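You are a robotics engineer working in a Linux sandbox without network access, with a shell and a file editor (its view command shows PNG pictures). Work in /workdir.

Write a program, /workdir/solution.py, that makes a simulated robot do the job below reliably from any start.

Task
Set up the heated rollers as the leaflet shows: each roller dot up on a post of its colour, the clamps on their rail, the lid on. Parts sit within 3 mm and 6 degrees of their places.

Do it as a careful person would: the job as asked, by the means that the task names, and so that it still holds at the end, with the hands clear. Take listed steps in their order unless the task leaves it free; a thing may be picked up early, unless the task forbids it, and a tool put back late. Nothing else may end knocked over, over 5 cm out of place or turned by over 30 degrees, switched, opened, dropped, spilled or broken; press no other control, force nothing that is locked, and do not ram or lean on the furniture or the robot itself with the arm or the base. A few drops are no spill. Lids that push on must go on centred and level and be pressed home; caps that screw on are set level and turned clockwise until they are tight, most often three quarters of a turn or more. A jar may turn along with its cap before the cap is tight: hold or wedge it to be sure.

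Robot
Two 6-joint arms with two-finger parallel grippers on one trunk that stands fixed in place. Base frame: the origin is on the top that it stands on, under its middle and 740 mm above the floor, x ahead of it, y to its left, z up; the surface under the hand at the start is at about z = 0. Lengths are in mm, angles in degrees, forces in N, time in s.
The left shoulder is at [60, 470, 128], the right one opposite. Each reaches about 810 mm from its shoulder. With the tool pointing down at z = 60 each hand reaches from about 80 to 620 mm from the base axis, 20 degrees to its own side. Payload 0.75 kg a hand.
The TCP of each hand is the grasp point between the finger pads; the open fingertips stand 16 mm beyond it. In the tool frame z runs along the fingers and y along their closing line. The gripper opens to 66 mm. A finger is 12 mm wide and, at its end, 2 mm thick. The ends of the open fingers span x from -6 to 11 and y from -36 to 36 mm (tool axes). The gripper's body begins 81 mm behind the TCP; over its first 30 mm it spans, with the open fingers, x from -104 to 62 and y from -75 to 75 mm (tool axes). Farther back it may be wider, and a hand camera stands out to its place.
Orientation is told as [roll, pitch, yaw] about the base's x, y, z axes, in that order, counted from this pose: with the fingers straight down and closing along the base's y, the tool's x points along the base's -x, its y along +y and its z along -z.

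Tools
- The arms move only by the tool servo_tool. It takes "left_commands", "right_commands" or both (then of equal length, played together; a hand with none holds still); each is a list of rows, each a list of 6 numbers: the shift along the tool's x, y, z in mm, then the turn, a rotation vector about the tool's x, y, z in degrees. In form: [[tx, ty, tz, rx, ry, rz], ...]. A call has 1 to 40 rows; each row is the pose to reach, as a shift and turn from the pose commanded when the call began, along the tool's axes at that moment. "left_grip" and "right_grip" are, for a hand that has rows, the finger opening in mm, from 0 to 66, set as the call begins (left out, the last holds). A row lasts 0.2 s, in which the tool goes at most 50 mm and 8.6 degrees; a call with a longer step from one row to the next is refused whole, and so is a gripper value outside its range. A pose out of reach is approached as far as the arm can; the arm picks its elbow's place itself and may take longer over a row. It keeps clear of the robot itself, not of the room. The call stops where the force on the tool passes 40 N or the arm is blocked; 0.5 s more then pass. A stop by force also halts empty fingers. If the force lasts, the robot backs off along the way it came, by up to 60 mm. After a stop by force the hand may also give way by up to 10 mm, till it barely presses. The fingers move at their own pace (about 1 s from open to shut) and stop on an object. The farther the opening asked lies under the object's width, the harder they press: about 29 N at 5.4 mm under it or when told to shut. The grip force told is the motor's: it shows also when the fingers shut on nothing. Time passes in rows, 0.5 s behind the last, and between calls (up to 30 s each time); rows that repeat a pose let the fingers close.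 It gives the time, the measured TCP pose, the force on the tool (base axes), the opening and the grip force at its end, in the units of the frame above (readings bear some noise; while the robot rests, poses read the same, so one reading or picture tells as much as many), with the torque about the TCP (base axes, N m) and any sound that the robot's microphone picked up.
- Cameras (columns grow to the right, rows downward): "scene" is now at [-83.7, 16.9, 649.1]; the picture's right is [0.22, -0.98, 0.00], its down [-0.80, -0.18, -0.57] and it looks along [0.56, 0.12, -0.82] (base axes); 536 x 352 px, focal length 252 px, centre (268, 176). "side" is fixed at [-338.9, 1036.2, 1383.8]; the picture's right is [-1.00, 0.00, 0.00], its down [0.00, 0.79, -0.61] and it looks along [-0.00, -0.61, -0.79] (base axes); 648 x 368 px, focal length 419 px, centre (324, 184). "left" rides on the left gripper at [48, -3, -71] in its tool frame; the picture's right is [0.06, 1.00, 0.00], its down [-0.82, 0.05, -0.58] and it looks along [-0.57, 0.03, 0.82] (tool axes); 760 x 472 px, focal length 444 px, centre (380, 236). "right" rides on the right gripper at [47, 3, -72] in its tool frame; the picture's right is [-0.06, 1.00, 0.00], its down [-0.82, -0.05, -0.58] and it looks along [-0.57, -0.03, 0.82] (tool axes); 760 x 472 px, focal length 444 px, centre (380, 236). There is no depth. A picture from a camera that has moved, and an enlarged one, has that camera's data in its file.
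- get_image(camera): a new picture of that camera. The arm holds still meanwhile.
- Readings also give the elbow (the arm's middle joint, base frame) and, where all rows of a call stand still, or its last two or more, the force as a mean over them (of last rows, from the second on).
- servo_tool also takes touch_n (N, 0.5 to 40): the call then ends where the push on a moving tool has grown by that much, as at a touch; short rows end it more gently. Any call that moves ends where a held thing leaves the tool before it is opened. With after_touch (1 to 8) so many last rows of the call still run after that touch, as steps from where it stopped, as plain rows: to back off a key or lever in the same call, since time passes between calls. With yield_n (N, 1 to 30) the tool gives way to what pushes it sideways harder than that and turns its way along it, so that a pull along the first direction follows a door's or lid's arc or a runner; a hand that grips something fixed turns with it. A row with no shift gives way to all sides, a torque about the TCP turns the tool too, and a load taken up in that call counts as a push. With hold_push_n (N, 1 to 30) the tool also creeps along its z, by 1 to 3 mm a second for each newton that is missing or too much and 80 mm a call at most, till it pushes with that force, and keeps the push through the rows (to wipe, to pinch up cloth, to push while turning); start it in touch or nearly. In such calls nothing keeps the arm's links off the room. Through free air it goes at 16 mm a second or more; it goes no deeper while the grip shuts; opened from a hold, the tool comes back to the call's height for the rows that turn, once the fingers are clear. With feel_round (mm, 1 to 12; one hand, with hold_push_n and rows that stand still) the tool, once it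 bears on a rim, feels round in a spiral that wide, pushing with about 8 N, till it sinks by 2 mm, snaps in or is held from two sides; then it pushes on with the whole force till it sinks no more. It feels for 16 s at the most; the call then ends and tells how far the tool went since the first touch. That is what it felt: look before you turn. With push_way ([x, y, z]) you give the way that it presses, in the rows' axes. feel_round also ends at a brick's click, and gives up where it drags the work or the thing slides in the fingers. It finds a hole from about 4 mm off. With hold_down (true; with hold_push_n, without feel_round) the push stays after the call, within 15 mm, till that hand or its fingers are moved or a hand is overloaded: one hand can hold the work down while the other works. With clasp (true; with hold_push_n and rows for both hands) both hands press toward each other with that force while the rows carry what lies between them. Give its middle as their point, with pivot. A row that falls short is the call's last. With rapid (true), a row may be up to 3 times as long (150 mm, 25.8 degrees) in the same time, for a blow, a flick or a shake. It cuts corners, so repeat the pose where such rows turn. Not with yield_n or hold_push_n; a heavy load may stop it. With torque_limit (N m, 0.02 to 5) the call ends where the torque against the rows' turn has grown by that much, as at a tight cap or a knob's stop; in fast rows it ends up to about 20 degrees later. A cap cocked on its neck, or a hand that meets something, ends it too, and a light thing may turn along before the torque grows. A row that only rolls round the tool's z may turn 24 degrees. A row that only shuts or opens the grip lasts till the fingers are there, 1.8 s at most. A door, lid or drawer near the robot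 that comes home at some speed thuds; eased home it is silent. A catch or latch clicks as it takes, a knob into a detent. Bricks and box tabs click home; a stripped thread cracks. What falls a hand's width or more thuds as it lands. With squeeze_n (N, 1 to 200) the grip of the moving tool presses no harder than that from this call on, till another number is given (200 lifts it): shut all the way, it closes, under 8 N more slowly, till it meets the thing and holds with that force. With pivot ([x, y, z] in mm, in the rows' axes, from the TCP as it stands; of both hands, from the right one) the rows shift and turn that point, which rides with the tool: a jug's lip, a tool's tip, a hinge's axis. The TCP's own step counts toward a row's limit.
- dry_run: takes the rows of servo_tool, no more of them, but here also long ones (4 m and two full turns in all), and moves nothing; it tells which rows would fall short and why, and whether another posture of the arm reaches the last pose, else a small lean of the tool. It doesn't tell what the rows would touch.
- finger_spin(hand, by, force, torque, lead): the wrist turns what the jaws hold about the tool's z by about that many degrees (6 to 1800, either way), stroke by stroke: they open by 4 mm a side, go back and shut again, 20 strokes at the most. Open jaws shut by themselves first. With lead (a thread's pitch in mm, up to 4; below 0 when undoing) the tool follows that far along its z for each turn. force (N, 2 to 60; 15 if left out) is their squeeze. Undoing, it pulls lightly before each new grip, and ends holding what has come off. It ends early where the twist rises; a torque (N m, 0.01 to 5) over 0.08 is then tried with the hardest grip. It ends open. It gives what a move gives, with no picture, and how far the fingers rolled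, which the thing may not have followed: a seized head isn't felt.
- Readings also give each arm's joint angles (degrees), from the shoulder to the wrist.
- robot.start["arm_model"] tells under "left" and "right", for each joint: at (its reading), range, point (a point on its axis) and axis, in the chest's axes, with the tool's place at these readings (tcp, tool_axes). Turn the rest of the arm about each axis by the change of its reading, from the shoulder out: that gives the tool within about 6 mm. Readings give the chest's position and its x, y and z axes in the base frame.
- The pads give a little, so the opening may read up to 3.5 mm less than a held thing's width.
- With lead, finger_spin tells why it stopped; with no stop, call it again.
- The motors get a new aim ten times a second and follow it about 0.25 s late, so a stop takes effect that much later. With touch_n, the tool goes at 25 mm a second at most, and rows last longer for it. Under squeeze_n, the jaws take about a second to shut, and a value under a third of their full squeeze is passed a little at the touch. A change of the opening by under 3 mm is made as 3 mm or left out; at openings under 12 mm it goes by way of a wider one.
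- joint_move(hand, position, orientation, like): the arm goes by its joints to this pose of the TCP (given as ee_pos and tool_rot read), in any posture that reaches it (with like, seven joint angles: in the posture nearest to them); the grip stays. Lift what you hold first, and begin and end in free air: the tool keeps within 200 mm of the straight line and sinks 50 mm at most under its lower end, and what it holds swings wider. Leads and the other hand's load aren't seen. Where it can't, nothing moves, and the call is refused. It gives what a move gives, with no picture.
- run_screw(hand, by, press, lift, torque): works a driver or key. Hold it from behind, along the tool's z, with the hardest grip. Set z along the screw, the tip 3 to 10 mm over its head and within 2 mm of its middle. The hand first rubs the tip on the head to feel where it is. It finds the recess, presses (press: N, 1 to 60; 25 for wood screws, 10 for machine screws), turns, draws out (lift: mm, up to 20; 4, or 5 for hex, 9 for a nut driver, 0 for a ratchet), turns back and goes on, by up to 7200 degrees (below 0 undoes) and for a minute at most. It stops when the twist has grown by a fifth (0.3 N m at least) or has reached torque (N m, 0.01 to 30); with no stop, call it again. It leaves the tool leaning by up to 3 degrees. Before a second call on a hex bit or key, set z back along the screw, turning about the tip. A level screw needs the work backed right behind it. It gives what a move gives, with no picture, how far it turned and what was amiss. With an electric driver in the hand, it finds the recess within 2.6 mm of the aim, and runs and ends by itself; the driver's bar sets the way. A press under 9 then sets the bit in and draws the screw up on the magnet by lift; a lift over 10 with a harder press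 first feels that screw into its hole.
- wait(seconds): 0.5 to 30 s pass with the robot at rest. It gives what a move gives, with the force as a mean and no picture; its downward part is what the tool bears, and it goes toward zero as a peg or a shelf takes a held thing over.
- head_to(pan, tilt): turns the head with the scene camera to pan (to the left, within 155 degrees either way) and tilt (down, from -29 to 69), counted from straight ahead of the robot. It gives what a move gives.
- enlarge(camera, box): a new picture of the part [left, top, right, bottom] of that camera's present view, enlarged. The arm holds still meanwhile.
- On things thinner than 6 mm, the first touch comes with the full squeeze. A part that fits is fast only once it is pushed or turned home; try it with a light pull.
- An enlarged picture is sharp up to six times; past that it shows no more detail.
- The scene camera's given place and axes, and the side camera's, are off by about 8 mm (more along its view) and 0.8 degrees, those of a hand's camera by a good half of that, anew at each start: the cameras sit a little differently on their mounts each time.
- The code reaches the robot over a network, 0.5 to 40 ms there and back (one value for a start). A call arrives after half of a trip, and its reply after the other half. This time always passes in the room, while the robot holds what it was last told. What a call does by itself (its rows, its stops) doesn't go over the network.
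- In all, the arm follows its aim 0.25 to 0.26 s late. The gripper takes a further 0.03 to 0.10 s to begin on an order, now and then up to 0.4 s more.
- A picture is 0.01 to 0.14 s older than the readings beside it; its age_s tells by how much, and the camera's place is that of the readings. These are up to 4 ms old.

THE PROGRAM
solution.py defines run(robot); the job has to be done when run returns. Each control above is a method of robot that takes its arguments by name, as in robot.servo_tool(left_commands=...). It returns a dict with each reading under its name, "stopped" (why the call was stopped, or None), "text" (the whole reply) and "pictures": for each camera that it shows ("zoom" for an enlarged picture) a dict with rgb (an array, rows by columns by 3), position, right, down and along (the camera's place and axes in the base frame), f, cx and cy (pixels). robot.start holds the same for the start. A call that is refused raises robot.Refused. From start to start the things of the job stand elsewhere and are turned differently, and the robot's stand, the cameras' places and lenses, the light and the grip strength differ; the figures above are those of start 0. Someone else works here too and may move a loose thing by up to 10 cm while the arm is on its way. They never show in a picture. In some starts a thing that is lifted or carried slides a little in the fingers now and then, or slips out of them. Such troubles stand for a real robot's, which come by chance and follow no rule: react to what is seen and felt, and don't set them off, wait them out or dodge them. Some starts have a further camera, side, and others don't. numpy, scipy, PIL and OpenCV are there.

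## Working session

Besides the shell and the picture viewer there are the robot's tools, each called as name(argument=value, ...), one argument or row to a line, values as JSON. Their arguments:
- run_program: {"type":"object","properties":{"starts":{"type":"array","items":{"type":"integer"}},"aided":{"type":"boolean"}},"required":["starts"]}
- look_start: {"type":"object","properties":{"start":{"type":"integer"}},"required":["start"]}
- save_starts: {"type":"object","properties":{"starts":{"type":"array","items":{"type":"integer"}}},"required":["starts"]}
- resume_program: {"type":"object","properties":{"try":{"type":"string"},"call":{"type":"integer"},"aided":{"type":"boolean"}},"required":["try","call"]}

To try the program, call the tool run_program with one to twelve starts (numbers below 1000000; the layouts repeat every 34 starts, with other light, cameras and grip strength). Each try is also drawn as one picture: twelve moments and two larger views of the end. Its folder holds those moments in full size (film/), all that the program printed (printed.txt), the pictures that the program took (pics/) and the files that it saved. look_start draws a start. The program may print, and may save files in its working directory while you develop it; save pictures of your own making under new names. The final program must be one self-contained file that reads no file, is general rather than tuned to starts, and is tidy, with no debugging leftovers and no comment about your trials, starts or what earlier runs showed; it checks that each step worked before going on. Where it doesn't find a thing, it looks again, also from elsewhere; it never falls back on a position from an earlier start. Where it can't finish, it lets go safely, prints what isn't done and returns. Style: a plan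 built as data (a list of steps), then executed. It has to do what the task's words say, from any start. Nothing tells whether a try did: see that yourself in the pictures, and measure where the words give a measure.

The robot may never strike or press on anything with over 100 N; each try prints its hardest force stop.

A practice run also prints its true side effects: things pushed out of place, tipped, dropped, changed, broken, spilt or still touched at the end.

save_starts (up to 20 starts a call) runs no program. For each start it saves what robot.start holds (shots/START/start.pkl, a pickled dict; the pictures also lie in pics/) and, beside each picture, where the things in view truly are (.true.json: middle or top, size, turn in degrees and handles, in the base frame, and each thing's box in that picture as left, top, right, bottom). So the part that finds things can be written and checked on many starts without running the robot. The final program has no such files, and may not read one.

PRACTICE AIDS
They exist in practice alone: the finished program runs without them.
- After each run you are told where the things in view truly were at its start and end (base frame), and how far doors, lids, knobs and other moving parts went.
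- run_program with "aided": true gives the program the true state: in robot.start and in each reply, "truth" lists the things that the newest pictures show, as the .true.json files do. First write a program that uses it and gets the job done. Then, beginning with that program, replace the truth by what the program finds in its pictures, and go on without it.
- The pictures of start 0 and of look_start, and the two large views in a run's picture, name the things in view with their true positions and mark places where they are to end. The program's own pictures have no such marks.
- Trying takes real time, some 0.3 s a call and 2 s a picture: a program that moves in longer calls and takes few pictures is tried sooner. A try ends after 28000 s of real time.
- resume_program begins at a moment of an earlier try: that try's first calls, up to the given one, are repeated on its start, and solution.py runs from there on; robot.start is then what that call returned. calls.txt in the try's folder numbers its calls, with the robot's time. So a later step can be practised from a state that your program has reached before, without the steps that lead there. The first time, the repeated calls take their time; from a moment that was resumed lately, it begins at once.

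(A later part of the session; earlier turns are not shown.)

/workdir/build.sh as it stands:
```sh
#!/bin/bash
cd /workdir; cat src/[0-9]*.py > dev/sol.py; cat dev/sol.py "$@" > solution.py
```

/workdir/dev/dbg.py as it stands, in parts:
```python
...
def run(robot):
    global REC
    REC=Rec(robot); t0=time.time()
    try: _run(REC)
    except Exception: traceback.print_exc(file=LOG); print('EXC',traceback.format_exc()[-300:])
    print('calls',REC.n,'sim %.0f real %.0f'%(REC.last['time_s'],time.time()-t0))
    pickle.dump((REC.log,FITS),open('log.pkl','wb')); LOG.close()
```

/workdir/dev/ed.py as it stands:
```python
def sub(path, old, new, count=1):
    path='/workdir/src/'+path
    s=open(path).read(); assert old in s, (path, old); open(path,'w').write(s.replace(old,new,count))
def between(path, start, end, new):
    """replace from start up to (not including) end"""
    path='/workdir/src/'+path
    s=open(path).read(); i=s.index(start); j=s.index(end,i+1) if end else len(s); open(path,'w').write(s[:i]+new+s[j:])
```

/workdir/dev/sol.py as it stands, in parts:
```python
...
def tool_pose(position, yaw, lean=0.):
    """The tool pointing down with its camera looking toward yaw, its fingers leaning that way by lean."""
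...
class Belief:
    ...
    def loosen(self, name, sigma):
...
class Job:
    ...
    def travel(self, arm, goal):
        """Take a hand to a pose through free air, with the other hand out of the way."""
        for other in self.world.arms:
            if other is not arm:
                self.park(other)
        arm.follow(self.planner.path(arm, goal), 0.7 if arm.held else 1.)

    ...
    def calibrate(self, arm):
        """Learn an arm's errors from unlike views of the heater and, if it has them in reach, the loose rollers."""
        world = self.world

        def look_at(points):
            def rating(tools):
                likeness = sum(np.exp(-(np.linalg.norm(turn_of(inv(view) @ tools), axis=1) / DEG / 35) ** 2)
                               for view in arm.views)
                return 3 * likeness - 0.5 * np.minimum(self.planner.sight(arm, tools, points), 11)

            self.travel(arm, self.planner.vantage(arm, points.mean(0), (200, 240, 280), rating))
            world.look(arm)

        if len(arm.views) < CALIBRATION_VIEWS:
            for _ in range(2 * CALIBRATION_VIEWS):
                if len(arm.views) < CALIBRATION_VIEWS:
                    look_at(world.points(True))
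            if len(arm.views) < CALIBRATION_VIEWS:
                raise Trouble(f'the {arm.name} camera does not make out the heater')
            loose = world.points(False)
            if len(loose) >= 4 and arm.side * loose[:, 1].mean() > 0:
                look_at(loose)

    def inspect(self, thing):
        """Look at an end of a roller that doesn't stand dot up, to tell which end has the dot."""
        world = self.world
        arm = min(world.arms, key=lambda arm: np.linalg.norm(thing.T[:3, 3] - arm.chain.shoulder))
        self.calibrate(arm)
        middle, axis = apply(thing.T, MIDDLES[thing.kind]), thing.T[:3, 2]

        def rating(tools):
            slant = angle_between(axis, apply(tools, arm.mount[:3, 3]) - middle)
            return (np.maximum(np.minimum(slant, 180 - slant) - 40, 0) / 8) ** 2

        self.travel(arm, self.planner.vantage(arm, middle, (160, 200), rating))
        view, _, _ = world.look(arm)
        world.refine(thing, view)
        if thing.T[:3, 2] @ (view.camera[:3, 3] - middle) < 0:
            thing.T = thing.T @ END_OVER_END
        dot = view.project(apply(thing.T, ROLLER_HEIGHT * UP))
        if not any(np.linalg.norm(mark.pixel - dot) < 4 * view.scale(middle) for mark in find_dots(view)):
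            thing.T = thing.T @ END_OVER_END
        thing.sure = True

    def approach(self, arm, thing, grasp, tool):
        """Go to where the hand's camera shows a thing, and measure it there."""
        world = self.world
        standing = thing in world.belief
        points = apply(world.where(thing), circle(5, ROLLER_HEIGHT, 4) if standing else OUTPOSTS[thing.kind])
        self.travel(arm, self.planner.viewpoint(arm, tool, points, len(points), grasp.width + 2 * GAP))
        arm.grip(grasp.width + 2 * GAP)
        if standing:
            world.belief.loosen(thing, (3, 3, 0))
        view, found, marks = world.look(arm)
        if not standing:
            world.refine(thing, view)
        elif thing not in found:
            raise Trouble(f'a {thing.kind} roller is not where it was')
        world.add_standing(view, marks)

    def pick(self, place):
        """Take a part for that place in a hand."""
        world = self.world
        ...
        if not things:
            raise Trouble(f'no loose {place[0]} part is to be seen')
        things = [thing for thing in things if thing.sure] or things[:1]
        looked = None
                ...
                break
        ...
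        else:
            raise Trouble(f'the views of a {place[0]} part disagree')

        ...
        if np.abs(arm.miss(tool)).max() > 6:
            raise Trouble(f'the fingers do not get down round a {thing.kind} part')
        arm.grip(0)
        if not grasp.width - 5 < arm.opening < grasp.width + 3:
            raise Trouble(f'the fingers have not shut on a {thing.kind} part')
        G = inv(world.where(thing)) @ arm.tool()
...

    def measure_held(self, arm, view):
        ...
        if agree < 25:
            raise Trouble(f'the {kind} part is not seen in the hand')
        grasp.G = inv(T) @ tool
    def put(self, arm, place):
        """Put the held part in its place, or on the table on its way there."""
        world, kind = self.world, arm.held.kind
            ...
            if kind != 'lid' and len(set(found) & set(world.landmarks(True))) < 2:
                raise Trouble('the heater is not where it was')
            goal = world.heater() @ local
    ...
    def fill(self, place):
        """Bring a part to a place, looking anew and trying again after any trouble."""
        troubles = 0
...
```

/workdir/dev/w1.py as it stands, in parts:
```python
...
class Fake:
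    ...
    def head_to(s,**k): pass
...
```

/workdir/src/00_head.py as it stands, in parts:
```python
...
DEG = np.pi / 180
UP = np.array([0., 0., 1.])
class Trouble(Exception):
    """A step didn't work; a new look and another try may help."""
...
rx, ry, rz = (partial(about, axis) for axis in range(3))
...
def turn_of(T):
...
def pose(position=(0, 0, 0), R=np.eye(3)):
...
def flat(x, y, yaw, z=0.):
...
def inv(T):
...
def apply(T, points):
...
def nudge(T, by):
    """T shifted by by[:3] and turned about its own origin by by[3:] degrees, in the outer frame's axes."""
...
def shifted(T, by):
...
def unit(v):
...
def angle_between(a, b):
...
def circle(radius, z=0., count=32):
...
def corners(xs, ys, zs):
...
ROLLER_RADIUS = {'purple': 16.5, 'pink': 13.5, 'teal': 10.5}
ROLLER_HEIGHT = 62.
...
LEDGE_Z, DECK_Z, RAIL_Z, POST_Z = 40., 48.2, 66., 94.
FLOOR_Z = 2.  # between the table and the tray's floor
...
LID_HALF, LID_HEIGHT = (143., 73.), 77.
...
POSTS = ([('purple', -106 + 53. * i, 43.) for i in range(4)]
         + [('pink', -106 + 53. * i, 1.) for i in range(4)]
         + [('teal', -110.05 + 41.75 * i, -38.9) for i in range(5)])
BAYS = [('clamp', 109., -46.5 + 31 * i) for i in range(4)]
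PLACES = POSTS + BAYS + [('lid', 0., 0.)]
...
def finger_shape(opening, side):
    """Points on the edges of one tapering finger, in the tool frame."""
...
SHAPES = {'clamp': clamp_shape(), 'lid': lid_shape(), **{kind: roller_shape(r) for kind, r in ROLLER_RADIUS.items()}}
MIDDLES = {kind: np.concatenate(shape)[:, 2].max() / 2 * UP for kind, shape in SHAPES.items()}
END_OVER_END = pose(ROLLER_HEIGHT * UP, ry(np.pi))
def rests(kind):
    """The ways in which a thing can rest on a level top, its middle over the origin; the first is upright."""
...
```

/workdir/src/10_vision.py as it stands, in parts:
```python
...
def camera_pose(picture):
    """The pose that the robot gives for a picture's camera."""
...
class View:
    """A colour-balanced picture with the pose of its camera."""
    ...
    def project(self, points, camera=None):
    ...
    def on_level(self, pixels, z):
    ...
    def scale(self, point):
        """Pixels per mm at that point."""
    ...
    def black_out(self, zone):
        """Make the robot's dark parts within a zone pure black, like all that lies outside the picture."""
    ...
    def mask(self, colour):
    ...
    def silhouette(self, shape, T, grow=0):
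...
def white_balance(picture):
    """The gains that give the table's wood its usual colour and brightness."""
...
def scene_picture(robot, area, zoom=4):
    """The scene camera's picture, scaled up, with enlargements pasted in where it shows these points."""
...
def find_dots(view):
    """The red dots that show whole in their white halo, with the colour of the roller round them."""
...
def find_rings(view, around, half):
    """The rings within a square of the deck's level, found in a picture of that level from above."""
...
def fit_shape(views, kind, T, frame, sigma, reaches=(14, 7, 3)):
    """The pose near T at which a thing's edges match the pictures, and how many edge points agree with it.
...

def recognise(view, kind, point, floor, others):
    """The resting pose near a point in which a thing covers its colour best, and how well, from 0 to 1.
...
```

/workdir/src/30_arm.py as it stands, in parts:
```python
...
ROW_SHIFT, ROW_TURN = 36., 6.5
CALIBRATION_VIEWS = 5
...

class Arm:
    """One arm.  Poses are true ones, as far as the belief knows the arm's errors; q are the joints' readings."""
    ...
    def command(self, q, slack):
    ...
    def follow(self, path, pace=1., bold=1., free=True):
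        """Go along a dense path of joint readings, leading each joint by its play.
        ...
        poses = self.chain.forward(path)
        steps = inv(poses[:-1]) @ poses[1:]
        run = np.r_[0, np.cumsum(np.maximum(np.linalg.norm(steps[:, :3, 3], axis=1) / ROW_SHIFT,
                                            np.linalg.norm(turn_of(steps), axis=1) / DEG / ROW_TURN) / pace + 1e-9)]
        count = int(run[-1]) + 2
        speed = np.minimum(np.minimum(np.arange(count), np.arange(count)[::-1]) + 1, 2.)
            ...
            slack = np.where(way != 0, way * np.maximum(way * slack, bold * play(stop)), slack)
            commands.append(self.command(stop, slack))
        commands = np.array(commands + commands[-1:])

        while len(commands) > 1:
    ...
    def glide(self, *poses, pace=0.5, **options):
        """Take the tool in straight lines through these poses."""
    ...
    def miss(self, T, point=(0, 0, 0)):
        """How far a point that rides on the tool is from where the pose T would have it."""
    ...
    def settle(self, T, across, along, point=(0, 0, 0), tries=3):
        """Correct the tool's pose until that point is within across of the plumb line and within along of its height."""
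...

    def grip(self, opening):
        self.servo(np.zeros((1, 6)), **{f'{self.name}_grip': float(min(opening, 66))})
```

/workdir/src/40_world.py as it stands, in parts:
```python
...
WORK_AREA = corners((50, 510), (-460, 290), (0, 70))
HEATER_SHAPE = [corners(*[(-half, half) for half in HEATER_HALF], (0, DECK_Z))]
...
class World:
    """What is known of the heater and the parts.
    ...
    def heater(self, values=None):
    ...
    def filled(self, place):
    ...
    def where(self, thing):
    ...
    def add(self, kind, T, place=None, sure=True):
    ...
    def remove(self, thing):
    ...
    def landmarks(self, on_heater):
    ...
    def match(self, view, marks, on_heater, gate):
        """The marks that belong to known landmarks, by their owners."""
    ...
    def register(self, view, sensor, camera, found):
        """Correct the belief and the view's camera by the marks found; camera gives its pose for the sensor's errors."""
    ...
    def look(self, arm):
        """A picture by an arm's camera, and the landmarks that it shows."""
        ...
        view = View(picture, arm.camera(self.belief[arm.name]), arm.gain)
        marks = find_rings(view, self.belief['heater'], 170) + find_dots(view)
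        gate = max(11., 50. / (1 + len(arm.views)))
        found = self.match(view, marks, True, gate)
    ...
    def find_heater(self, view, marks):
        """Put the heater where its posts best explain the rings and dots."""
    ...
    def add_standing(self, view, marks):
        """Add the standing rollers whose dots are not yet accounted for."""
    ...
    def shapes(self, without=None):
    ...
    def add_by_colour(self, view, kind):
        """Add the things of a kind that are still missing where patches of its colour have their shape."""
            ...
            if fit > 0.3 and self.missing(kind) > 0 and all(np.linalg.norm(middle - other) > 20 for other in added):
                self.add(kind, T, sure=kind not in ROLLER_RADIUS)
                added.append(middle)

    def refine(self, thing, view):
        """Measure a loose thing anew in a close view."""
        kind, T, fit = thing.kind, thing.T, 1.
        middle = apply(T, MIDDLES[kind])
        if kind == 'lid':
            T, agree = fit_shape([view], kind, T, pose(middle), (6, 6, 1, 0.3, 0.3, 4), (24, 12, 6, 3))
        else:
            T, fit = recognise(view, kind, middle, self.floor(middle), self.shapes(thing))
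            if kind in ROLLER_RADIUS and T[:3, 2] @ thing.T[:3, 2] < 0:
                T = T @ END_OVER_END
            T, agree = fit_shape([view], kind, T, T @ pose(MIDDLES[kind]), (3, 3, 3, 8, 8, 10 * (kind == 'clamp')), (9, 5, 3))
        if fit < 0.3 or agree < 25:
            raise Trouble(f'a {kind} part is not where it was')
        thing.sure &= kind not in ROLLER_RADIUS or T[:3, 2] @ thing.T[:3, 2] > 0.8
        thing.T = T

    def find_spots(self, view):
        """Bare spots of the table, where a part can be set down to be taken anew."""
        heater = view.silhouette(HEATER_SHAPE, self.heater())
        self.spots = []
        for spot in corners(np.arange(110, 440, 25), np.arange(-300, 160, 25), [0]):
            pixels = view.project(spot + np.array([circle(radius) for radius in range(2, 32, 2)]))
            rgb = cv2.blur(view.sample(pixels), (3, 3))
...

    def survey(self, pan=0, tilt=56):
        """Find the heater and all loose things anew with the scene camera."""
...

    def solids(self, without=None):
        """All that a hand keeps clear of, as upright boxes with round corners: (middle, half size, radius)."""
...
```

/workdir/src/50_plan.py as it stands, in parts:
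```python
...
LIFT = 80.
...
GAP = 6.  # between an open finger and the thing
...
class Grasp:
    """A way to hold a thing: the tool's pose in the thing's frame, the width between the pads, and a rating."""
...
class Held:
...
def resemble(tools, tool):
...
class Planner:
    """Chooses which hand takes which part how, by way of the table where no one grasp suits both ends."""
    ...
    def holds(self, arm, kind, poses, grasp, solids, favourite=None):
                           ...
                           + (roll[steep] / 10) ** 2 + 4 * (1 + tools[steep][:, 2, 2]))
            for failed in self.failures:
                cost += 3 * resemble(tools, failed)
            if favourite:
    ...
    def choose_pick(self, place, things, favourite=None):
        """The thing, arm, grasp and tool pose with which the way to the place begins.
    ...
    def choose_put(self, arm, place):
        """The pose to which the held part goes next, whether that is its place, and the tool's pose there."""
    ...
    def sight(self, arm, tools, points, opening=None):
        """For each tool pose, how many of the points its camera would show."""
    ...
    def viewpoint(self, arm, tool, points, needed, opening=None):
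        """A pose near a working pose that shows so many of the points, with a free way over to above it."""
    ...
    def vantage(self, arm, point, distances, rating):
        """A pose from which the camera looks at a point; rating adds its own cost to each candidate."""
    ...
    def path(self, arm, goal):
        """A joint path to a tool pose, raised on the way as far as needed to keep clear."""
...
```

```bash
cd /workdir/dev && python - <<'EOF'
from ed import *
p='30_arm.py'
sub(p,'''            commands.append(self.command(stop, slack))
        commands = np.array(commands + commands[-1:])
''','''            last, aim = commands[-1], self.command(stop, slack)
            count = int(rows_for(inv(last) @ aim) / 1.2) + 1
            commands += [between(last, aim, part / count) for part in range(1, count + 1)]
        commands = np.array(commands + commands[-1:])
''')
sub(p,'''        steps = inv(poses[:-1]) @ poses[1:]
        run = np.r_[0, np.cumsum(np.maximum(np.linalg.norm(steps[:, :3, 3], axis=1) / ROW_SHIFT,
                                            np.linalg.norm(turn_of(steps), axis=1) / DEG / ROW_TURN) / pace + 1e-9)]
''','''        run = np.r_[0, np.cumsum(rows_for(inv(poses[:-1]) @ poses[1:]) / pace + 1e-9)]
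''')
sub(p,'''class Arm:''','''def rows_for(step):
    """How many rows a step of the tool takes at full pace."""
    return np.maximum(np.linalg.norm(step[..., :3, 3], axis=-1) / ROW_SHIFT,
                      np.linalg.norm(turn_of(step), axis=-1) / DEG / ROW_TURN)


class Arm:''')
sub(p,'''    def grip(self''','''    def lower(self, by):
        """Go straight down from where the tool is, without pulling it sideways."""
        self.glide(shifted(self.tool(), -by * UP), pace=0.3, bold=0.75, free=False)

    def grip(self''')

p='40_world.py'
sub(p,'''        marks = find_rings(view, self.belief['heater'], 170) + find_dots(view)
        gate''','''        view.black_out(arm.lens.silhouette([finger_shape(arm.opening, side) for side in (1, -1)], np.eye(4), 22) > 0)
        marks = find_rings(view, self.belief['heater'], 170) + find_dots(view)
        gate''')
between(p,"    def refine(","    def find_spots",'''    def refine(self, thing, view):
        """Measure a loose thing anew in a close view."""
        kind, middle = thing.kind, apply(thing.T, MIDDLES[thing.kind])
        if kind == 'lid':
            T, agree = fit_shape([view], kind, thing.T, pose(middle), (6, 6, 1, 0.3, 0.3, 4), (24, 12, 6, 3))
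        else:
            others, floor = self.shapes(thing), self.floor(middle)
            guess, _ = recognise(view, kind, middle, floor, others)
            if kind in ROLLER_RADIUS and guess[:3, 2] @ thing.T[:3, 2] < 0:
                guess = guess @ END_OVER_END
            sigma = (8, 8, 8, 12, 12, 10 * (kind == 'clamp')) if floor > FLOOR_Z else (3, 3, 3, 7, 7, 10 * (kind == 'clamp'))
            T, agree = max((fit_shape([view], kind, start, start @ pose(MIDDLES[kind]), sigma, (10, 6, 3))
                            for start in (guess, thing.T)), key=lambda fit: fit[1])
            if cover(view, kind, T, others) < 0.6:
                agree = 0
        if agree < 30:
            raise Trouble(f'a {kind} part is not where it was')
        if kind in ROLLER_RADIUS:
            thing.sure &= T[:3, 2] @ thing.T[:3, 2] > 0.8
        thing.T = T

''')
between(p,"    def survey(","    def solids",'''    def scene(self, area, pan=0, tilt=56):
        """A sharp view of an area by the scene camera, and that camera's pose as a function of its errors."""
        self.robot.head_to(pan=pan, tilt=tilt)
        picture = scene_picture(self.robot, area)

        def camera(errors):
            return camera_pose(picture) @ nudge(np.eye(4), errors)

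        return View(picture, camera(self.belief['scene']), white_balance(picture)), camera

    def take_stock(self, view, marks):
        self.add_standing(view, marks)
        for kind in (*ROLLER_RADIUS, 'clamp', 'lid'):
            self.add_by_colour(view, kind)

    def survey(self, **head):
        """Find the heater and all loose things anew with the scene camera."""
        view, camera = self.scene(WORK_AREA, **head)
        marks = find_rings(view, (290, 40), 300) + find_dots(view)
        for thing in [thing for thing in self.things if not thing.place]:
            self.remove(thing)
        self.find_heater(view, marks)
        self.register(view, 'scene', camera, self.match(view, marks, True, 15))
        self.take_stock(view, marks)
        self.register(view, 'scene', camera, self.match(view, marks, False, 5))
        self.find_spots(view)
        self.leaflet_x = max(self.leaflet_x, apply(self.heater(), HEATER_SHAPE[0])[:, 0].max() + 20)

''')
sub(p,'''                self.add(kind, T, sure=kind not in ROLLER_RADIUS)
''','''                if kind == 'lid':
                    T, _ = fit_shape([view.crop(middle, 220, 260)], kind, T, pose(middle), (6, 6, 0.5, 0.2, 0.2, 4), (6, 3))
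                self.add(kind, T, sure=kind not in ROLLER_RADIUS)
''')
p='10_vision.py'
between(p,"def recognise(",None,'''def evidence(view, kind, point, others):
    """A small view round a point, and in it 1 where a kind's colour shows, -1 where not, 0 where it may be hidden.

    others are the shapes and poses of things that may hide it.
    """
    crop = view.crop(point, 0.85 * np.linalg.norm(np.ptp(np.concatenate(SHAPES[kind]), axis=0)), 100)
    hidden = crop.rgb.max(-1) < 4
    for shape, T in others:
        hidden |= crop.silhouette(shape, T, 1) > 0
    return crop, np.where(hidden, 0, 2. * crop.mask(kind) - 1).astype(np.float32)


def cover(view, kind, T, others=()):
    """How much of what could be seen of a thing at T has its colour."""
    crop, score = evidence(view, kind, apply(T, MIDDLES[kind]), others)
    inside = score[crop.silhouette(SHAPES[kind], T) > 0]
    return (inside > 0).sum() / max((inside != 0).sum(), 1)


def recognise(view, kind, point, floor, others):
    """The resting pose near a point in which a thing covers its colour best, and how well, up to 1."""
    crop, score = evidence(view, kind, point, others)
    score, pixel = np.pad(score, 22), crop.project(point)
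    best, best_fit = None, -np.inf
    for rest in rests(kind):
        height = floor + apply(rest, MIDDLES[kind])[2]
        middle = crop.on_level(pixel, height)
        for yaw in np.arange(0, 360, 4 if kind == 'lid' else 12) * DEG:
            T = flat(*middle[:2], yaw, floor) @ rest
            covered = crop.silhouette(SHAPES[kind], T).astype(np.float32)
            _, fit, _, at = cv2.minMaxLoc(cv2.matchTemplate(score, covered, cv2.TM_CCORR))
            if fit > best_fit + 0.5:
                best_fit = fit
                best = shifted(T, crop.on_level(pixel + at - 22, height) - middle), fit / max(covered.sum(), 1)
    return best
''')
p='50_plan.py'
sub(p,'''            for failed in self.failures:
''','''            seated = poses[:, 2, 3, None] > DECK_Z - 1
            cost += seated * (np.maximum(angle_between(tools[..., :3, 2], -UP) - 25, 0) / 7) ** 2
            for failed in self.failures:
''')
EOF
cat > ../src/60_job.py <<'EOF'


# ---------------------------------------------------------------- the job

# How far over its place a part first meets what takes it.
ENTRY = {'clamp': RAIL_Z - DECK_Z, 'lid': DECK_Z - LEDGE_Z, **{kind: POST_Z - DECK_Z for kind in ROLLER_RADIUS}}

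# Points of each kind of thing that a view has to show for a good measure.
OUTPOSTS = {'clamp': corners((-15, 15), (-13, 13), (0, 30)),
            'lid': corners((-143, 143), (-73, 73), (LID_HEIGHT,)),
            **{kind: corners((-r, r), (-r, r), (0, ROLLER_HEIGHT)) for kind, r in ROLLER_RADIUS.items()}}

# Where a part that is stopped at its entry is tried next, as shifts away from the camera and across.
RETRIES = ((0, 0), (0, 0), (2, 0), (-2, 0), (0, 2), (0, -2))


class Job:
    def __init__(self, robot):
        self.world = World(robot)
        self.planner = Planner(self.world)

    def travel(self, arm, goal):
        """Take a hand to a pose through free air, with the other hand out of the way."""
        for other in self.world.arms:
            if other is not arm:
                self.park(other)
        arm.follow(self.planner.path(arm, goal), 0.7 if arm.held else 1.)

    def park(self, arm):
        goal = tool_pose((320, arm.side * 460, 280), 0)
        if np.linalg.norm(arm.miss(goal)) > 45:
            arm.follow(self.planner.path(arm, goal), 0.7 if arm.held else 1.)

    def survey(self, **head):
        for arm in self.world.arms:
            self.park(arm)
        self.world.survey(**head)

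    def calibrate(self, arm):
        """Learn an arm's errors from unlike views of the heater and, if they are on its side, the loose rollers."""
        world = self.world

        def look_at(points):
            def rating(tools):
                likeness = sum(np.exp(-(np.linalg.norm(turn_of(inv(view) @ tools), axis=1) / DEG / 35) ** 2)
                               for view in arm.views + tried)
                return 3 * likeness - 0.5 * np.minimum(self.planner.sight(arm, tools, points), 11)

            tried.append(self.planner.vantage(arm, points.mean(0), (200, 240, 280), rating))
            self.travel(arm, tried[-1])
            world.look(arm)

        tried = []
        while len(arm.views) < CALIBRATION_VIEWS:
            if len(tried) > len(arm.views) + 2:
                raise Trouble(f'the {arm.name} camera does not make out the heater')
            look_at(world.points(True))
        loose = world.points(False)
        if tried and len(loose) >= 4 and arm.side * loose[:, 1].mean() > 0:
            look_at(loose)

    def inspect(self, thing):
        """Look at an end of a roller that doesn't stand dot up, to tell which end has the dot."""
        world = self.world
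        arm = min(world.arms, key=lambda arm: np.linalg.norm(thing.T[:3, 3] - arm.chain.shoulder))
        self.calibrate(arm)
        middle, axis = apply(thing.T, MIDDLES[thing.kind]), thing.T[:3, 2]

        def rating(tools):
            slant = angle_between(axis, apply(tools, arm.mount[:3, 3]) - middle)
            return (np.maximum(np.minimum(slant, 180 - slant) - 40, 0) / 8) ** 2

        self.travel(arm, self.planner.vantage(arm, middle, (160, 200), rating))
        view, _, _ = world.look(arm)
        world.refine(thing, view)
        if thing.T[:3, 2] @ (view.camera[:3, 3] - middle) < 0:
            thing.T = thing.T @ END_OVER_END
        dot = view.project(apply(thing.T, ROLLER_HEIGHT * UP))
        if not any(np.linalg.norm(mark.pixel - dot) < 5 * view.scale(middle) for mark in find_dots(view)):
            thing.T = thing.T @ END_OVER_END
        thing.sure = True

    def view_of(self, arm, thing, tool, opening=None):
        """The pose near a working pose from which the hand's camera shows a thing."""
        dotted = thing in self.world.belief
        points = apply(self.world.where(thing), circle(6, ROLLER_HEIGHT, 4) if dotted else OUTPOSTS[thing.kind])
        return self.planner.viewpoint(arm, tool, points, len(points), opening)

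    def approach(self, arm, thing, grasp, tool):
        """Go to where the hand's camera shows a loose thing, and measure it there."""
        world, opening = self.world, grasp.width + 2 * GAP
        self.calibrate(arm)
        self.travel(arm, self.view_of(arm, thing, tool, opening))
        arm.open(opening)
        if thing in world.belief:
            world.belief.loosen(thing, (3, 3, 0))
        view, found, marks = world.look(arm)
        if thing not in world.belief:
            world.refine(thing, view)
        elif thing not in found:
            raise Trouble(f'a {thing.kind} roller is not where it was')
        world.add_standing(view, marks)

    def pick(self, place):
        """Choose a part for that place, and look at it until the view suits the grasp; then take it."""
        things = [thing for thing in self.world.things if thing.kind == place[0] and not thing.place]
        if not things:
            raise Trouble(f'no loose {place[0]} part is to be seen')
        things, looked = [thing for thing in things if thing.sure] or things[:1], None
        for _ in range(5):
            if not things[0].sure:
                self.inspect(things[0])
            thing, arm, grasp, tool = self.planner.choose_pick(place, things, looked)
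            if looked and looked[0] is arm and resemble(tool, looked[1]):
                return self.take(arm, thing, grasp, tool)
            self.approach(arm, thing, grasp, tool)
            things, looked = [thing], (arm, tool)
        raise Trouble(f'the views of a {place[0]} part disagree')

    def take(self, arm, thing, grasp, tool):
        self.planner.failures.append(tool)
        arm.open(grasp.width + 2 * GAP)
        over = shifted(tool, (28 if thing.kind in ROLLER_RADIUS else 18) * UP)
        arm.glide(shifted(tool, min(arm.miss(tool)[2], LIFT) * UP), over)
        arm.settle(over, 2, 8)
        arm.glide(tool, pace=0.3, bold=0.75, free=False)
        arm.settle(tool, 2, 1.5 if thing.kind == 'clamp' else 2.5, tries=2)
        if np.abs(arm.miss(tool)).max() > 6:
            raise Trouble(f'the fingers do not get down round a {thing.kind} part')
        arm.grip(0)
        if not grasp.width - 5 < arm.opening < grasp.width + 3:
            raise Trouble(f'the fingers have not shut on a {thing.kind} part')
        off = inv(tool) @ arm.tool()
        arm.held = Held(thing.kind, Grasp(grasp.G @ pose(off[:3, 3] * (1, 0, 1), ry(turn_of(off)[1])), grasp.width))
        self.world.remove(thing)
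        arm.glide(shifted(arm.tool(), LIFT * UP))
        self.planner.failures.pop()

    def measure_held(self, arm):
        """Measure how the part sits in the fingers; tell how many of the heater's landmarks showed beside it."""
        world, kind, grasp = self.world, arm.held.kind, arm.held.grasp
        view, found, _ = world.look(arm)
        tool = view.camera @ inv(arm.camera(world.belief[arm.name])) @ arm.tool()
        across = unit(tool[:3, 1] * (1, 1, 0))
        frame = pose(apply(tool, 10 * UP), np.c_[np.cross(across, UP), across, UP])
        views, T = [view], tool @ inv(grasp.G)
        if kind == 'lid':
            scene, _ = world.scene(apply(T, OUTPOSTS[kind]))
            views.append(scene.crop(apply(T, MIDDLES[kind]), 220))
            views[-1].black_out(True)
        fits = []
        for swing in (0, 12, -12, 24, -24):
            start = frame @ pose(R=ry(swing * DEG)) @ inv(frame) @ T
            fits.append(fit_shape(views, kind, start, frame, (4, 1.5, 5, 1, 6, 1), (20, 10, 5, 3)))
            T_seen, agree = max(fits, key=lambda fit: fit[1])
            if agree >= 40 and cover(view, kind, T_seen) > 0.75:
                grasp.G = inv(T_seen) @ tool
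                return len(set(found) & set(world.landmarks(True)))
        raise Trouble(f'the {kind} part is not seen in the hand')

    def put(self, arm, place):
        """Put the held part in its place, or on the table on its way there."""
        world, kind = self.world, arm.held.kind
        home, tool = self.planner.choose_put(arm, place)
        goal = tool @ inv(arm.held.grasp.G)
        local = inv(world.heater()) @ goal
        self.travel(arm, self.planner.viewpoint(arm, tool, world.points(True), 5 if home else np.inf))
        if self.measure_held(arm) < 2 and home and kind != 'lid':
            raise Trouble('the heater is not where it was')
        self.planner.failures.append(tool)
        if home:
            goal = self.insert(arm, local)
        else:
            self.set_down(arm, goal)
        arm.grip(arm.held.grasp.width + 2 * GAP)
        arm.held = None
        thing = world.add(kind, goal, place if home else None)
        above = shifted(arm.tool(), 50 * UP)
        arm.glide(above, *[self.view_of(arm, thing, arm.tool())] * home)
        if home:
            self.confirm(arm, thing)
        self.planner.failures.pop()

    def hover(self, arm, goal, height):
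        """Bring the held part to that height over a pose."""
        tool = goal @ arm.held.grasp.G
        arm.glide(shifted(tool, min(max(arm.miss(tool)[2], height), LIFT) * UP), shifted(tool, height * UP))

    def sink(self, arm, goal, height):
        """Lower the held part to that height over a pose, as far as it goes; tell how much is left."""
        return_to = inv(arm.held.grasp.G)[:3, 3]
        arm.lower(arm.miss(goal @ arm.held.grasp.G, return_to)[2] - height)
        return arm.miss(goal @ arm.held.grasp.G, return_to)[2] - height

    def touch_down(self, arm, goal):
        for _ in range(3):
            left = self.sink(arm, goal, -0.5)
            if left < 3:
                return
        if left > 6:
            raise Trouble(f'the {arm.held.kind} part does not go down')

    def set_down(self, arm, goal):
        self.hover(arm, goal, 16)
        self.touch_down(arm, goal)

    def insert(self, arm, local):
        """Lower the held part into its place, given in the heater's frame, and give that place in the base frame."""
        world, entry = self.world, ENTRY[arm.held.kind]
        for ahead, aside in RETRIES:
            self.hover(arm, world.heater() @ local, entry + 13)
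            self.measure_held(arm)
            goal = world.heater() @ local
            tool = goal @ arm.held.grasp.G
            across = unit(tool[:3, 1] * (1, 1, 0))
            tool = shifted(tool, ahead * np.cross(across, UP) + aside * across)
            foot = inv(arm.held.grasp.G)[:3, 3]
            arm.settle(shifted(tool, (entry + 10) * UP), 0.9, 5, foot, 4)
            depth = max(entry - 16, 0)
            arm.glide(shifted(tool, depth * UP), pace=0.3, bold=0.75, free=False)
            left = arm.miss(tool, foot)[2] - depth
            if left < (entry - depth) / 2 + 0.5:
                if depth + left > 2.5:
                    self.touch_down(arm, goal)
                return goal
            arm.glide(shifted(arm.tool(), 12 * UP), free=False)
        raise Trouble(f'the {arm.held.kind} part does not go in')

    def confirm(self, arm, thing):
        """See that a part which has been let go sits in its place."""
        world = self.world
        view, found, _ = world.look(arm)
        seat = world.seat(thing.place)
        if thing.kind in ROLLER_RADIUS:
            seated = thing in found and np.linalg.norm((world.where(thing) - seat)[:3, 3]) < 3
        else:
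            T, agree = fit_shape([view], thing.kind, seat, seat, (2, 2, 3, 3, 3, 3), (6, 3))
            seated = agree >= 25 and np.abs((inv(seat) @ T)[:3, 3]).max() < 3
        if not seated:
            world.remove(thing)
            raise Trouble(f'a {thing.kind} part does not sit in its place')

    def fill(self, place):
        """Bring a part to a place, looking anew and trying again after any trouble."""
        troubles = 0
        while not self.world.filled(place):
            try:
                holder = next((arm for arm in self.world.arms if arm.held), None)
                if holder:
                    self.put(holder, place)
                else:
                    self.pick(place)
            except Trouble as trouble:
                troubles += 1
                print(trouble)
                if troubles > 2:
                    raise
                self.recover()

    def recover(self):
        for arm in self.world.arms:
            if not arm.held and arm.opening < 10:
                arm.grip(20)
            if arm.tool()[2, 3] < 200:
                arm.glide(shifted(arm.tool(), 70 * UP), free=False)
        self.survey()


PLAN = ([('survey',)] + [('fill', post) for post in POSTS]
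        + [('survey',)] + [('fill', bay) for bay in BAYS]
        + [('survey',), ('fill', PLACES[-1])])


def run(robot):
    job = Job(robot)
    for name, *arguments in PLAN:
        getattr(job, name)(*arguments)
    for arm in job.world.arms:
        job.park(arm)
EOF
cat >> ../src/30_arm.py <<'EOF'

    def open(self, opening):
        if abs(self.opening - opening) > 3:
            self.grip(opening)
EOF
cd .. && ./build.sh dev/dbg.py && python -c "import solution"
```

```text
(no output)
```

run_program(
  starts=[13,3,4,0],
)

```text
start 13: the program ran to its end; ended at 58 s after 39 calls; force stops 0; side effects: none; picture: runs/011_start13/film.png
truly, at the start (base frame, mm): roller heater middle [346.0, -47.0, 47.0], turned 180.0 degrees; large purple hair roller middle [281.0, -185.0, 35.0], turned 90.0 degrees; large purple hair roller middle [397.0, -235.0, 35.0], turned 90.0 degrees; large purple hair roller middle [339.0, -285.0, 35.0], turned 90.0 degrees; large purple hair roller middle [455.0, -335.0, 35.0], turned 90.0 degrees; medium pink hair roller middle [455.0, -185.0, 35.0], turned 90.0 degrees; medium pink hair roller middle [339.0, -235.0, 35.0], turned 90.0 degrees; medium pink hair roller middle [397.0, -285.0, 35.0], turned 90.0 degrees; medium pink hair roller middle [178.0, -268.0, 31.0], turned 14.0 degrees; small teal hair roller middle [339.0, -185.0, 35.0], turned 90.0 degrees; small teal hair roller middle [455.0, -235.0, 35.0], turned 90.0 degrees; small teal hair roller middle [176.0, -349.0, 31.0], turned -68.0 degrees; small teal hair roller middle [397.0, -335.0, 35.0], turned 90.0 degrees; small teal hair roller middle [397.0, -185.0, 35.0], turned 90.0 degrees; yellow roller clamp middle [139.0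, -329.0, 19.0], turned -167.0 degrees; yellow roller clamp middle [339.0, -383.0, 23.0], turned -15.0 degrees
truly, at the end (base frame, mm): roller heater middle [346.0, -47.0, 47.0], turned 180.0 degrees; large purple hair roller middle [281.0, -185.0, 35.0], turned 90.0 degrees; large purple hair roller middle [397.0, -235.0, 35.0], turned 90.0 degrees; large purple hair roller middle [452.0, -92.0, 79.0], turned 104.0 degrees; large purple hair roller middle [455.0, -335.0, 35.0], turned 90.0 degrees; medium pink hair roller middle [455.0, -185.0, 35.0], turned 90.0 degrees; medium pink hair roller middle [339.0, -235.0, 35.0], turned 90.0 degrees; medium pink hair roller middle [397.0, -285.0, 35.0], turned 90.0 degrees; medium pink hair roller middle [178.0, -268.0, 31.0], turned 14.0 degrees; small teal hair roller middle [339.0, -185.0, 35.0], turned 90.0 degrees; small teal hair roller middle [455.0, -235.0, 35.0], turned 90.0 degrees; small teal hair roller middle [176.0, -349.0, 31.0], turned -68.0 degrees; small teal hair roller middle [397.0, -335.0, 35.0], turned 90.0 degrees; small teal hair roller middle [397.0, -185.0, 35.0], turned 90.0 degrees; yellow roller clamp middle [139.0, -329.0, 19.0], turned -167.0 degrees; yellow roller clamp middle [339.0, -383.0, 23.0], turned -15.0 degrees
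EXC     self.put(holder, place)
    ~~~~~~~~^^^^^^^^^^^^^^^
  File "solution.py", line 1509, in put
    arm.glide(above, *[self.view_of(arm, thing, arm.tool())] * home)
                      ~~~~~~~~~~~~~~~~~~~~~~~~~~~~~~~~~~~~~~~^~~~~~
TypeError: can't multiply sequence by non-int of type 'numpy.bool'

calls 39 sim 58 real 52

start 3: the program ran to its end; ended at 62 s after 39 calls; force stops 0; side effects: none; picture: runs/011_start3/film.png
truly, at the start (base frame, mm): roller heater middle [339.0, -35.0, 47.0], turned -3.0 degrees; large purple hair roller middle [281.0, -185.0, 35.0], turned 90.0 degrees; large purple hair roller middle [397.0, -235.0, 35.0], turned 90.0 degrees; large purple hair roller middle [339.0, -285.0, 35.0], turned 90.0 degrees; large purple hair roller middle [455.0, -335.0, 35.0], turned 90.0 degrees; medium pink hair roller middle [455.0, -185.0, 35.0], turned 90.0 degrees; medium pink hair roller middle [339.0, -235.0, 35.0], turned 90.0 degrees; medium pink hair roller middle [397.0, -285.0, 35.0], turned 90.0 degrees; medium pink hair roller middle [187.0, -281.0, 13.0], turned -3.0 degrees; small teal hair roller middle [339.0, -185.0, 35.0], turned 90.0 degrees; small teal hair roller middle [455.0, -235.0, 35.0], turned 90.0 degrees; small teal hair roller middle [201.0, -361.0, 10.0], turned 53.0 degrees; small teal hair roller middle [397.0, -335.0, 35.0], turned 90.0 degrees; small teal hair roller middle [397.0, -185.0, 35.0], turned 90.0 degrees; yellow roller clamp middle [266.0, -251.0, 23.0], turned -105.0 degrees; yellow roller clamp middle [339.0, -383.0, 23.0], turned -15.0 degrees
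truly, at the end (base frame, mm): roller heater middle [339.0, -35.0, 47.0], turned -3.0 degrees; large purple hair roller middle [236.0, 15.0, 79.0], turned 104.0 degrees; large purple hair roller middle [397.0, -235.0, 35.0], turned 90.0 degrees; large purple hair roller middle [339.0, -285.0, 35.0], turned 90.0 degrees; large purple hair roller middle [455.0, -335.0, 35.0], turned 90.0 degrees; medium pink hair roller middle [455.0, -185.0, 35.0], turned 90.0 degrees; medium pink hair roller middle [339.0, -235.0, 35.0], turned 90.0 degrees; medium pink hair roller middle [397.0, -285.0, 35.0], turned 90.0 degrees; medium pink hair roller middle [187.0, -281.0, 13.0], turned -3.0 degrees; small teal hair roller middle [339.0, -185.0, 35.0], turned 90.0 degrees; small teal hair roller middle [455.0, -235.0, 35.0], turned 90.0 degrees; small teal hair roller middle [201.0, -361.0, 10.0], turned 53.0 degrees; small teal hair roller middle [397.0, -335.0, 35.0], turned 90.0 degrees; small teal hair roller middle [397.0, -185.0, 35.0], turned 90.0 degrees; yellow roller clamp middle [266.0, -251.0, 23.0], turned -105.0 degrees; yellow roller clamp middle [339.0, -383.0, 23.0], turned -15.0 degrees
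EXC     self.put(holder, place)
    ~~~~~~~~^^^^^^^^^^^^^^^
  File "solution.py", line 1509, in put
    arm.glide(above, *[self.view_of(arm, thing, arm.tool())] * home)
                      ~~~~~~~~~~~~~~~~~~~~~~~~~~~~~~~~~~~~~~~^~~~~~
TypeError: can't multiply sequence by non-int of type 'numpy.bool'

calls 39 sim 62 real 54

start 4: the program ran to its end; ended at 76 s after 41 calls; force stops 0; side effects: none; picture: runs/011_start4/film.png
truly, at the start (base frame, mm): roller heater middle [294.0, 134.0, 47.0], turned 19.0 degrees; large purple hair roller middle [281.0, -185.0, 35.0], turned 90.0 degrees; large purple hair roller middle [397.0, -235.0, 35.0], turned 90.0 degrees; large purple hair roller middle [339.0, -285.0, 35.0], turned 90.0 degrees; large purple hair roller middle [455.0, -335.0, 35.0], turned 90.0 degrees; medium pink hair roller middle [455.0, -185.0, 35.0], turned 90.0 degrees; medium pink hair roller middle [339.0, -235.0, 35.0], turned 90.0 degrees; medium pink hair roller middle [397.0, -285.0, 35.0], turned 90.0 degrees; medium pink hair roller middle [198.0, -205.0, 31.0], turned 25.0 degrees; small teal hair roller middle [339.0, -185.0, 35.0], turned 90.0 degrees; small teal hair roller middle [455.0, -235.0, 35.0], turned 90.0 degrees; small teal hair roller middle [133.0, -371.0, 31.0], turned 152.0 degrees; small teal hair roller middle [397.0, -335.0, 35.0], turned 90.0 degrees; small teal hair roller middle [397.0, -185.0, 35.0], turned 90.0 degrees; yellow roller clamp middle [238.0, -283.0, 21.0], turned 19.0 degrees; yellow roller clamp middle [339.0, -383.0, 23.0], turned -15.0 degrees
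truly, at the end (base frame, mm): roller heater middle [294.0, 135.0, 47.0], turned 19.0 degrees; large purple hair roller middle [281.0, -185.0, 35.0], turned 90.0 degrees; large purple hair roller middle [397.0, -235.0, 35.0], turned 90.0 degrees; large purple hair roller middle [339.0, -285.0, 35.0], turned 90.0 degrees; large purple hair roller middle [179.0, 141.0, 79.0], turned 171.0 degrees; medium pink hair roller middle [455.0, -185.0, 35.0], turned 90.0 degrees; medium pink hair roller middle [339.0, -235.0, 35.0], turned 90.0 degrees; medium pink hair roller middle [397.0, -285.0, 35.0], turned 90.0 degrees; medium pink hair roller middle [198.0, -205.0, 31.0], turned 25.0 degrees; small teal hair roller middle [339.0, -185.0, 35.0], turned 90.0 degrees; small teal hair roller middle [455.0, -235.0, 35.0], turned 90.0 degrees; small teal hair roller middle [133.0, -371.0, 31.0], turned 152.0 degrees; small teal hair roller middle [397.0, -335.0, 35.0], turned 90.0 degrees; small teal hair roller middle [397.0, -185.0, 35.0], turned 90.0 degrees; yellow roller clamp middle [238.0, -283.0, 21.0], turned 19.0 degrees; yellow roller clamp middle [339.0, -383.0, 23.0], turned -15.0 degrees
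EXC     self.put(holder, place)
    ~~~~~~~~^^^^^^^^^^^^^^^
  File "solution.py", line 1509, in put
    arm.glide(above, *[self.view_of(arm, thing, arm.tool())] * home)
                      ~~~~~~~~~~~~~~~~~~~~~~~~~~~~~~~~~~~~~~~^~~~~~
TypeError: can't multiply sequence by non-int of type 'numpy.bool'

calls 41 sim 76 real 67

start 0: the program ran to its end; ended at 68 s after 43 calls; force stops 0; side effects: none; picture: runs/011_start0/film.png
truly, at the start (base frame, mm): roller heater middle [329.0, 140.0, 47.0], turned 89.0 degrees; large purple hair roller middle [281.0, -185.0, 35.0], turned 90.0 degrees; large purple hair roller middle [397.0, -235.0, 35.0], turned 90.0 degrees; large purple hair roller middle [339.0, -285.0, 35.0], turned 90.0 degrees; large purple hair roller middle [455.0, -335.0, 35.0], turned 90.0 degrees; medium pink hair roller middle [455.0, -185.0, 35.0], turned 90.0 degrees; medium pink hair roller middle [339.0, -235.0, 35.0], turned 90.0 degrees; medium pink hair roller middle [397.0, -285.0, 35.0], turned 90.0 degrees; medium pink hair roller middle [128.0, -263.0, 31.0], turned 52.0 degrees; small teal hair roller middle [339.0, -185.0, 35.0], turned 90.0 degrees; small teal hair roller middle [455.0, -235.0, 35.0], turned 90.0 degrees; small teal hair roller middle [133.0, -325.0, 31.0], turned -175.0 degrees; small teal hair roller middle [397.0, -335.0, 35.0], turned 90.0 degrees; small teal hair roller middle [397.0, -185.0, 35.0], turned 90.0 degrees; yellow roller clamp middle [191.0, -275.0, 19.0], turned -62.0 degrees; yellow roller clamp middle [339.0, -383.0, 23.0], turned -15.0 degrees
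truly, at the end (base frame, mm): roller heater middle [329.0, 140.0, 47.0], turned 89.0 degrees; large purple hair roller middle [281.0, -185.0, 35.0], turned 90.0 degrees; large purple hair roller middle [397.0, -235.0, 35.0], turned 90.0 degrees; large purple hair roller middle [283.0, 35.0, 79.0], turned 136.0 degrees; large purple hair roller middle [455.0, -335.0, 35.0], turned 90.0 degrees; medium pink hair roller middle [455.0, -185.0, 35.0], turned 90.0 degrees; medium pink hair roller middle [339.0, -235.0, 35.0], turned 90.0 degrees; medium pink hair roller middle [397.0, -285.0, 35.0], turned 90.0 degrees; medium pink hair roller middle [128.0, -263.0, 31.0], turned 52.0 degrees; small teal hair roller middle [339.0, -185.0, 35.0], turned 90.0 degrees; small teal hair roller middle [455.0, -235.0, 35.0], turned 90.0 degrees; small teal hair roller middle [133.0, -325.0, 31.0], turned -175.0 degrees; small teal hair roller middle [397.0, -335.0, 35.0], turned 90.0 degrees; small teal hair roller middle [397.0, -185.0, 35.0], turned 90.0 degrees; yellow roller clamp middle [191.0, -275.0, 19.0], turned -62.0 degrees; yellow roller clamp middle [339.0, -383.0, 23.0], turned -15.0 degrees
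EXC     self.put(holder, place)
    ~~~~~~~~^^^^^^^^^^^^^^^
  File "solution.py", line 1509, in put
    arm.glide(above, *[self.view_of(arm, thing, arm.tool())] * home)
                      ~~~~~~~~~~~~~~~~~~~~~~~~~~~~~~~~~~~~~~~^~~~~~
TypeError: can't multiply sequence by non-int of type 'numpy.bool'

calls 43 sim 68 real 60
```

```bash
cd /workdir/dev && python - <<'EOF'
from ed import *
sub('60_job.py','''        above = shifted(arm.tool(), 50 * UP)
        arm.glide(above, *[self.view_of(arm, thing, arm.tool())] * home)
        if home:
            self.confirm(arm, thing)
''','''        if home:
            arm.glide(shifted(arm.tool(), 45 * UP), self.view_of(arm, thing, arm.tool()))
            self.confirm(arm, thing)
        else:
            arm.glide(shifted(arm.tool(), 55 * UP))
''')
EOF
cd .. && sed -i "s/print('EXC',traceback.format_exc()\[-300:\])/print('EXC',traceback.format_exc()[-120:])/" dev/dbg.py && ./build.sh dev/dbg.py && python -c "import solution" && rm -rf runs/011* runs/009*
```

```text
(no output)
```

run_program(
  starts=[3,4],
)

```text
start 3: the program ran to its end; ended at 362 s after 237 calls; force stops 0; side effects: hr small0 is still touched; picture: runs/012_start3/film.png
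truly, at the start (base frame, mm): roller heater middle [339.0, -35.0, 47.0], turned -3.0 degrees; large purple hair roller middle [281.0, -185.0, 35.0], turned 90.0 degrees; large purple hair roller middle [397.0, -235.0, 35.0], turned 90.0 degrees; large purple hair roller middle [339.0, -285.0, 35.0], turned 90.0 degrees; large purple hair roller middle [455.0, -335.0, 35.0], turned 90.0 degrees; medium pink hair roller middle [455.0, -185.0, 35.0], turned 90.0 degrees; medium pink hair roller middle [339.0, -235.0, 35.0], turned 90.0 degrees; medium pink hair roller middle [397.0, -285.0, 35.0], turned 90.0 degrees; medium pink hair roller middle [187.0, -281.0, 13.0], turned -3.0 degrees; small teal hair roller middle [339.0, -185.0, 35.0], turned 90.0 degrees; small teal hair roller middle [455.0, -235.0, 35.0], turned 90.0 degrees; small teal hair roller middle [201.0, -361.0, 10.0], turned 53.0 degrees; small teal hair roller middle [397.0, -335.0, 35.0], turned 90.0 degrees; small teal hair roller middle [397.0, -185.0, 35.0], turned 90.0 degrees; yellow roller clamp middle [266.0, -251.0, 23.0], turned -105.0 degrees; yellow roller clamp middle [339.0, -383.0, 23.0], turned -15.0 degrees
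truly, at the end (base frame, mm): roller heater middle [339.0, -35.0, 47.0], turned -3.0 degrees; large purple hair roller middle [235.0, 15.0, 79.0], turned 104.0 degrees; large purple hair roller middle [394.0, 7.0, 79.0], turned 87.0 degrees; large purple hair roller middle [288.0, 13.0, 79.0], turned 102.0 degrees; large purple hair roller middle [341.0, 9.0, 79.0], turned 103.0 degrees; medium pink hair roller middle [339.0, -32.0, 79.0], turned 101.0 degrees; medium pink hair roller middle [286.0, -30.0, 79.0], turned 102.0 degrees; medium pink hair roller middle [233.0, -26.0, 79.0], turned 133.0 degrees; medium pink hair roller middle [392.0, -35.0, 79.0], turned -30.0 degrees; small teal hair roller middle [227.0, -66.0, 160.0], turned 116.0 degrees; small teal hair roller middle [455.0, -235.0, 35.0], turned 90.0 degrees; small teal hair roller middle [201.0, -361.0, 10.0], turned 53.0 degrees; small teal hair roller middle [397.0, -335.0, 35.0], turned 90.0 degrees; small teal hair roller middle [397.0, -185.0, 35.0], turned 90.0 degrees; yellow roller clamp middle [266.0, -251.0, 23.0], turned -105.0 degrees; yellow roller clamp middle [339.0, -383.0, 23.0], turned -15.0 degrees
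a purple roller is not where it was
a purple part does not sit in its place
the teal part is not seen in the hand
the teal part is not seen in the hand
the teal part is not seen in the hand
EXC     raise Trouble(f'the {kind} part is not seen in the hand')
<run_path>.Trouble: the teal part is not seen in the hand

calls 237 sim 362 real 372

start 4: the program ran to its end; ended at 549 s after 342 calls; force stops 0; side effects: none; picture: runs/012_start4/film.png
truly, at the start (base frame, mm): roller heater middle [294.0, 134.0, 47.0], turned 19.0 degrees; large purple hair roller middle [281.0, -185.0, 35.0], turned 90.0 degrees; large purple hair roller middle [397.0, -235.0, 35.0], turned 90.0 degrees; large purple hair roller middle [339.0, -285.0, 35.0], turned 90.0 degrees; large purple hair roller middle [455.0, -335.0, 35.0], turned 90.0 degrees; medium pink hair roller middle [455.0, -185.0, 35.0], turned 90.0 degrees; medium pink hair roller middle [339.0, -235.0, 35.0], turned 90.0 degrees; medium pink hair roller middle [397.0, -285.0, 35.0], turned 90.0 degrees; medium pink hair roller middle [198.0, -205.0, 31.0], turned 25.0 degrees; small teal hair roller middle [339.0, -185.0, 35.0], turned 90.0 degrees; small teal hair roller middle [455.0, -235.0, 35.0], turned 90.0 degrees; small teal hair roller middle [133.0, -371.0, 31.0], turned 152.0 degrees; small teal hair roller middle [397.0, -335.0, 35.0], turned 90.0 degrees; small teal hair roller middle [397.0, -185.0, 35.0], turned 90.0 degrees; yellow roller clamp middle [238.0, -283.0, 21.0], turned 19.0 degrees; yellow roller clamp middle [339.0, -383.0, 23.0], turned -15.0 degrees
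truly, at the end (base frame, mm): roller heater middle [294.0, 134.0, 47.0], turned 19.0 degrees; large purple hair roller middle [229.0, 159.0, 79.0], turned -86.0 degrees; large purple hair roller middle [280.0, 176.0, 79.0], turned 168.0 degrees; large purple hair roller middle [330.0, 193.0, 79.0], turned 167.0 degrees; large purple hair roller middle [179.0, 141.0, 79.0], turned 157.0 degrees; medium pink hair roller middle [243.0, 119.0, 79.0], turned 168.0 degrees; medium pink hair roller middle [194.0, 102.0, 79.0], turned 124.0 degrees; medium pink hair roller middle [293.0, 137.0, 79.0], turned 138.0 degrees; medium pink hair roller middle [344.0, 154.0, 79.0], turned 30.0 degrees; small teal hair roller middle [243.0, 76.0, 79.0], turned 94.0 degrees; small teal hair roller middle [202.0, 62.0, 79.0], turned 141.0 degrees; small teal hair roller middle [133.0, -371.0, 31.0], turned 152.0 degrees; small teal hair roller middle [282.0, 90.0, 79.0], turned 124.0 degrees; small teal hair roller middle [321.0, 104.0, 79.0], turned 99.0 degrees; yellow roller clamp middle [238.0, -283.0, 21.0], turned 19.0 degrees; yellow roller clamp middle [339.0, -383.0, 23.0], turned -15.0 degrees
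a purple roller is not where it was
the fingers do not get down round a teal part
a teal roller is not where it was
the fingers do not get down round a teal part
EXC e fingers do not get down round a {thing.kind} part')
<run_path>.Trouble: the fingers do not get down round a teal part

calls 342 sim 549 real 589
```

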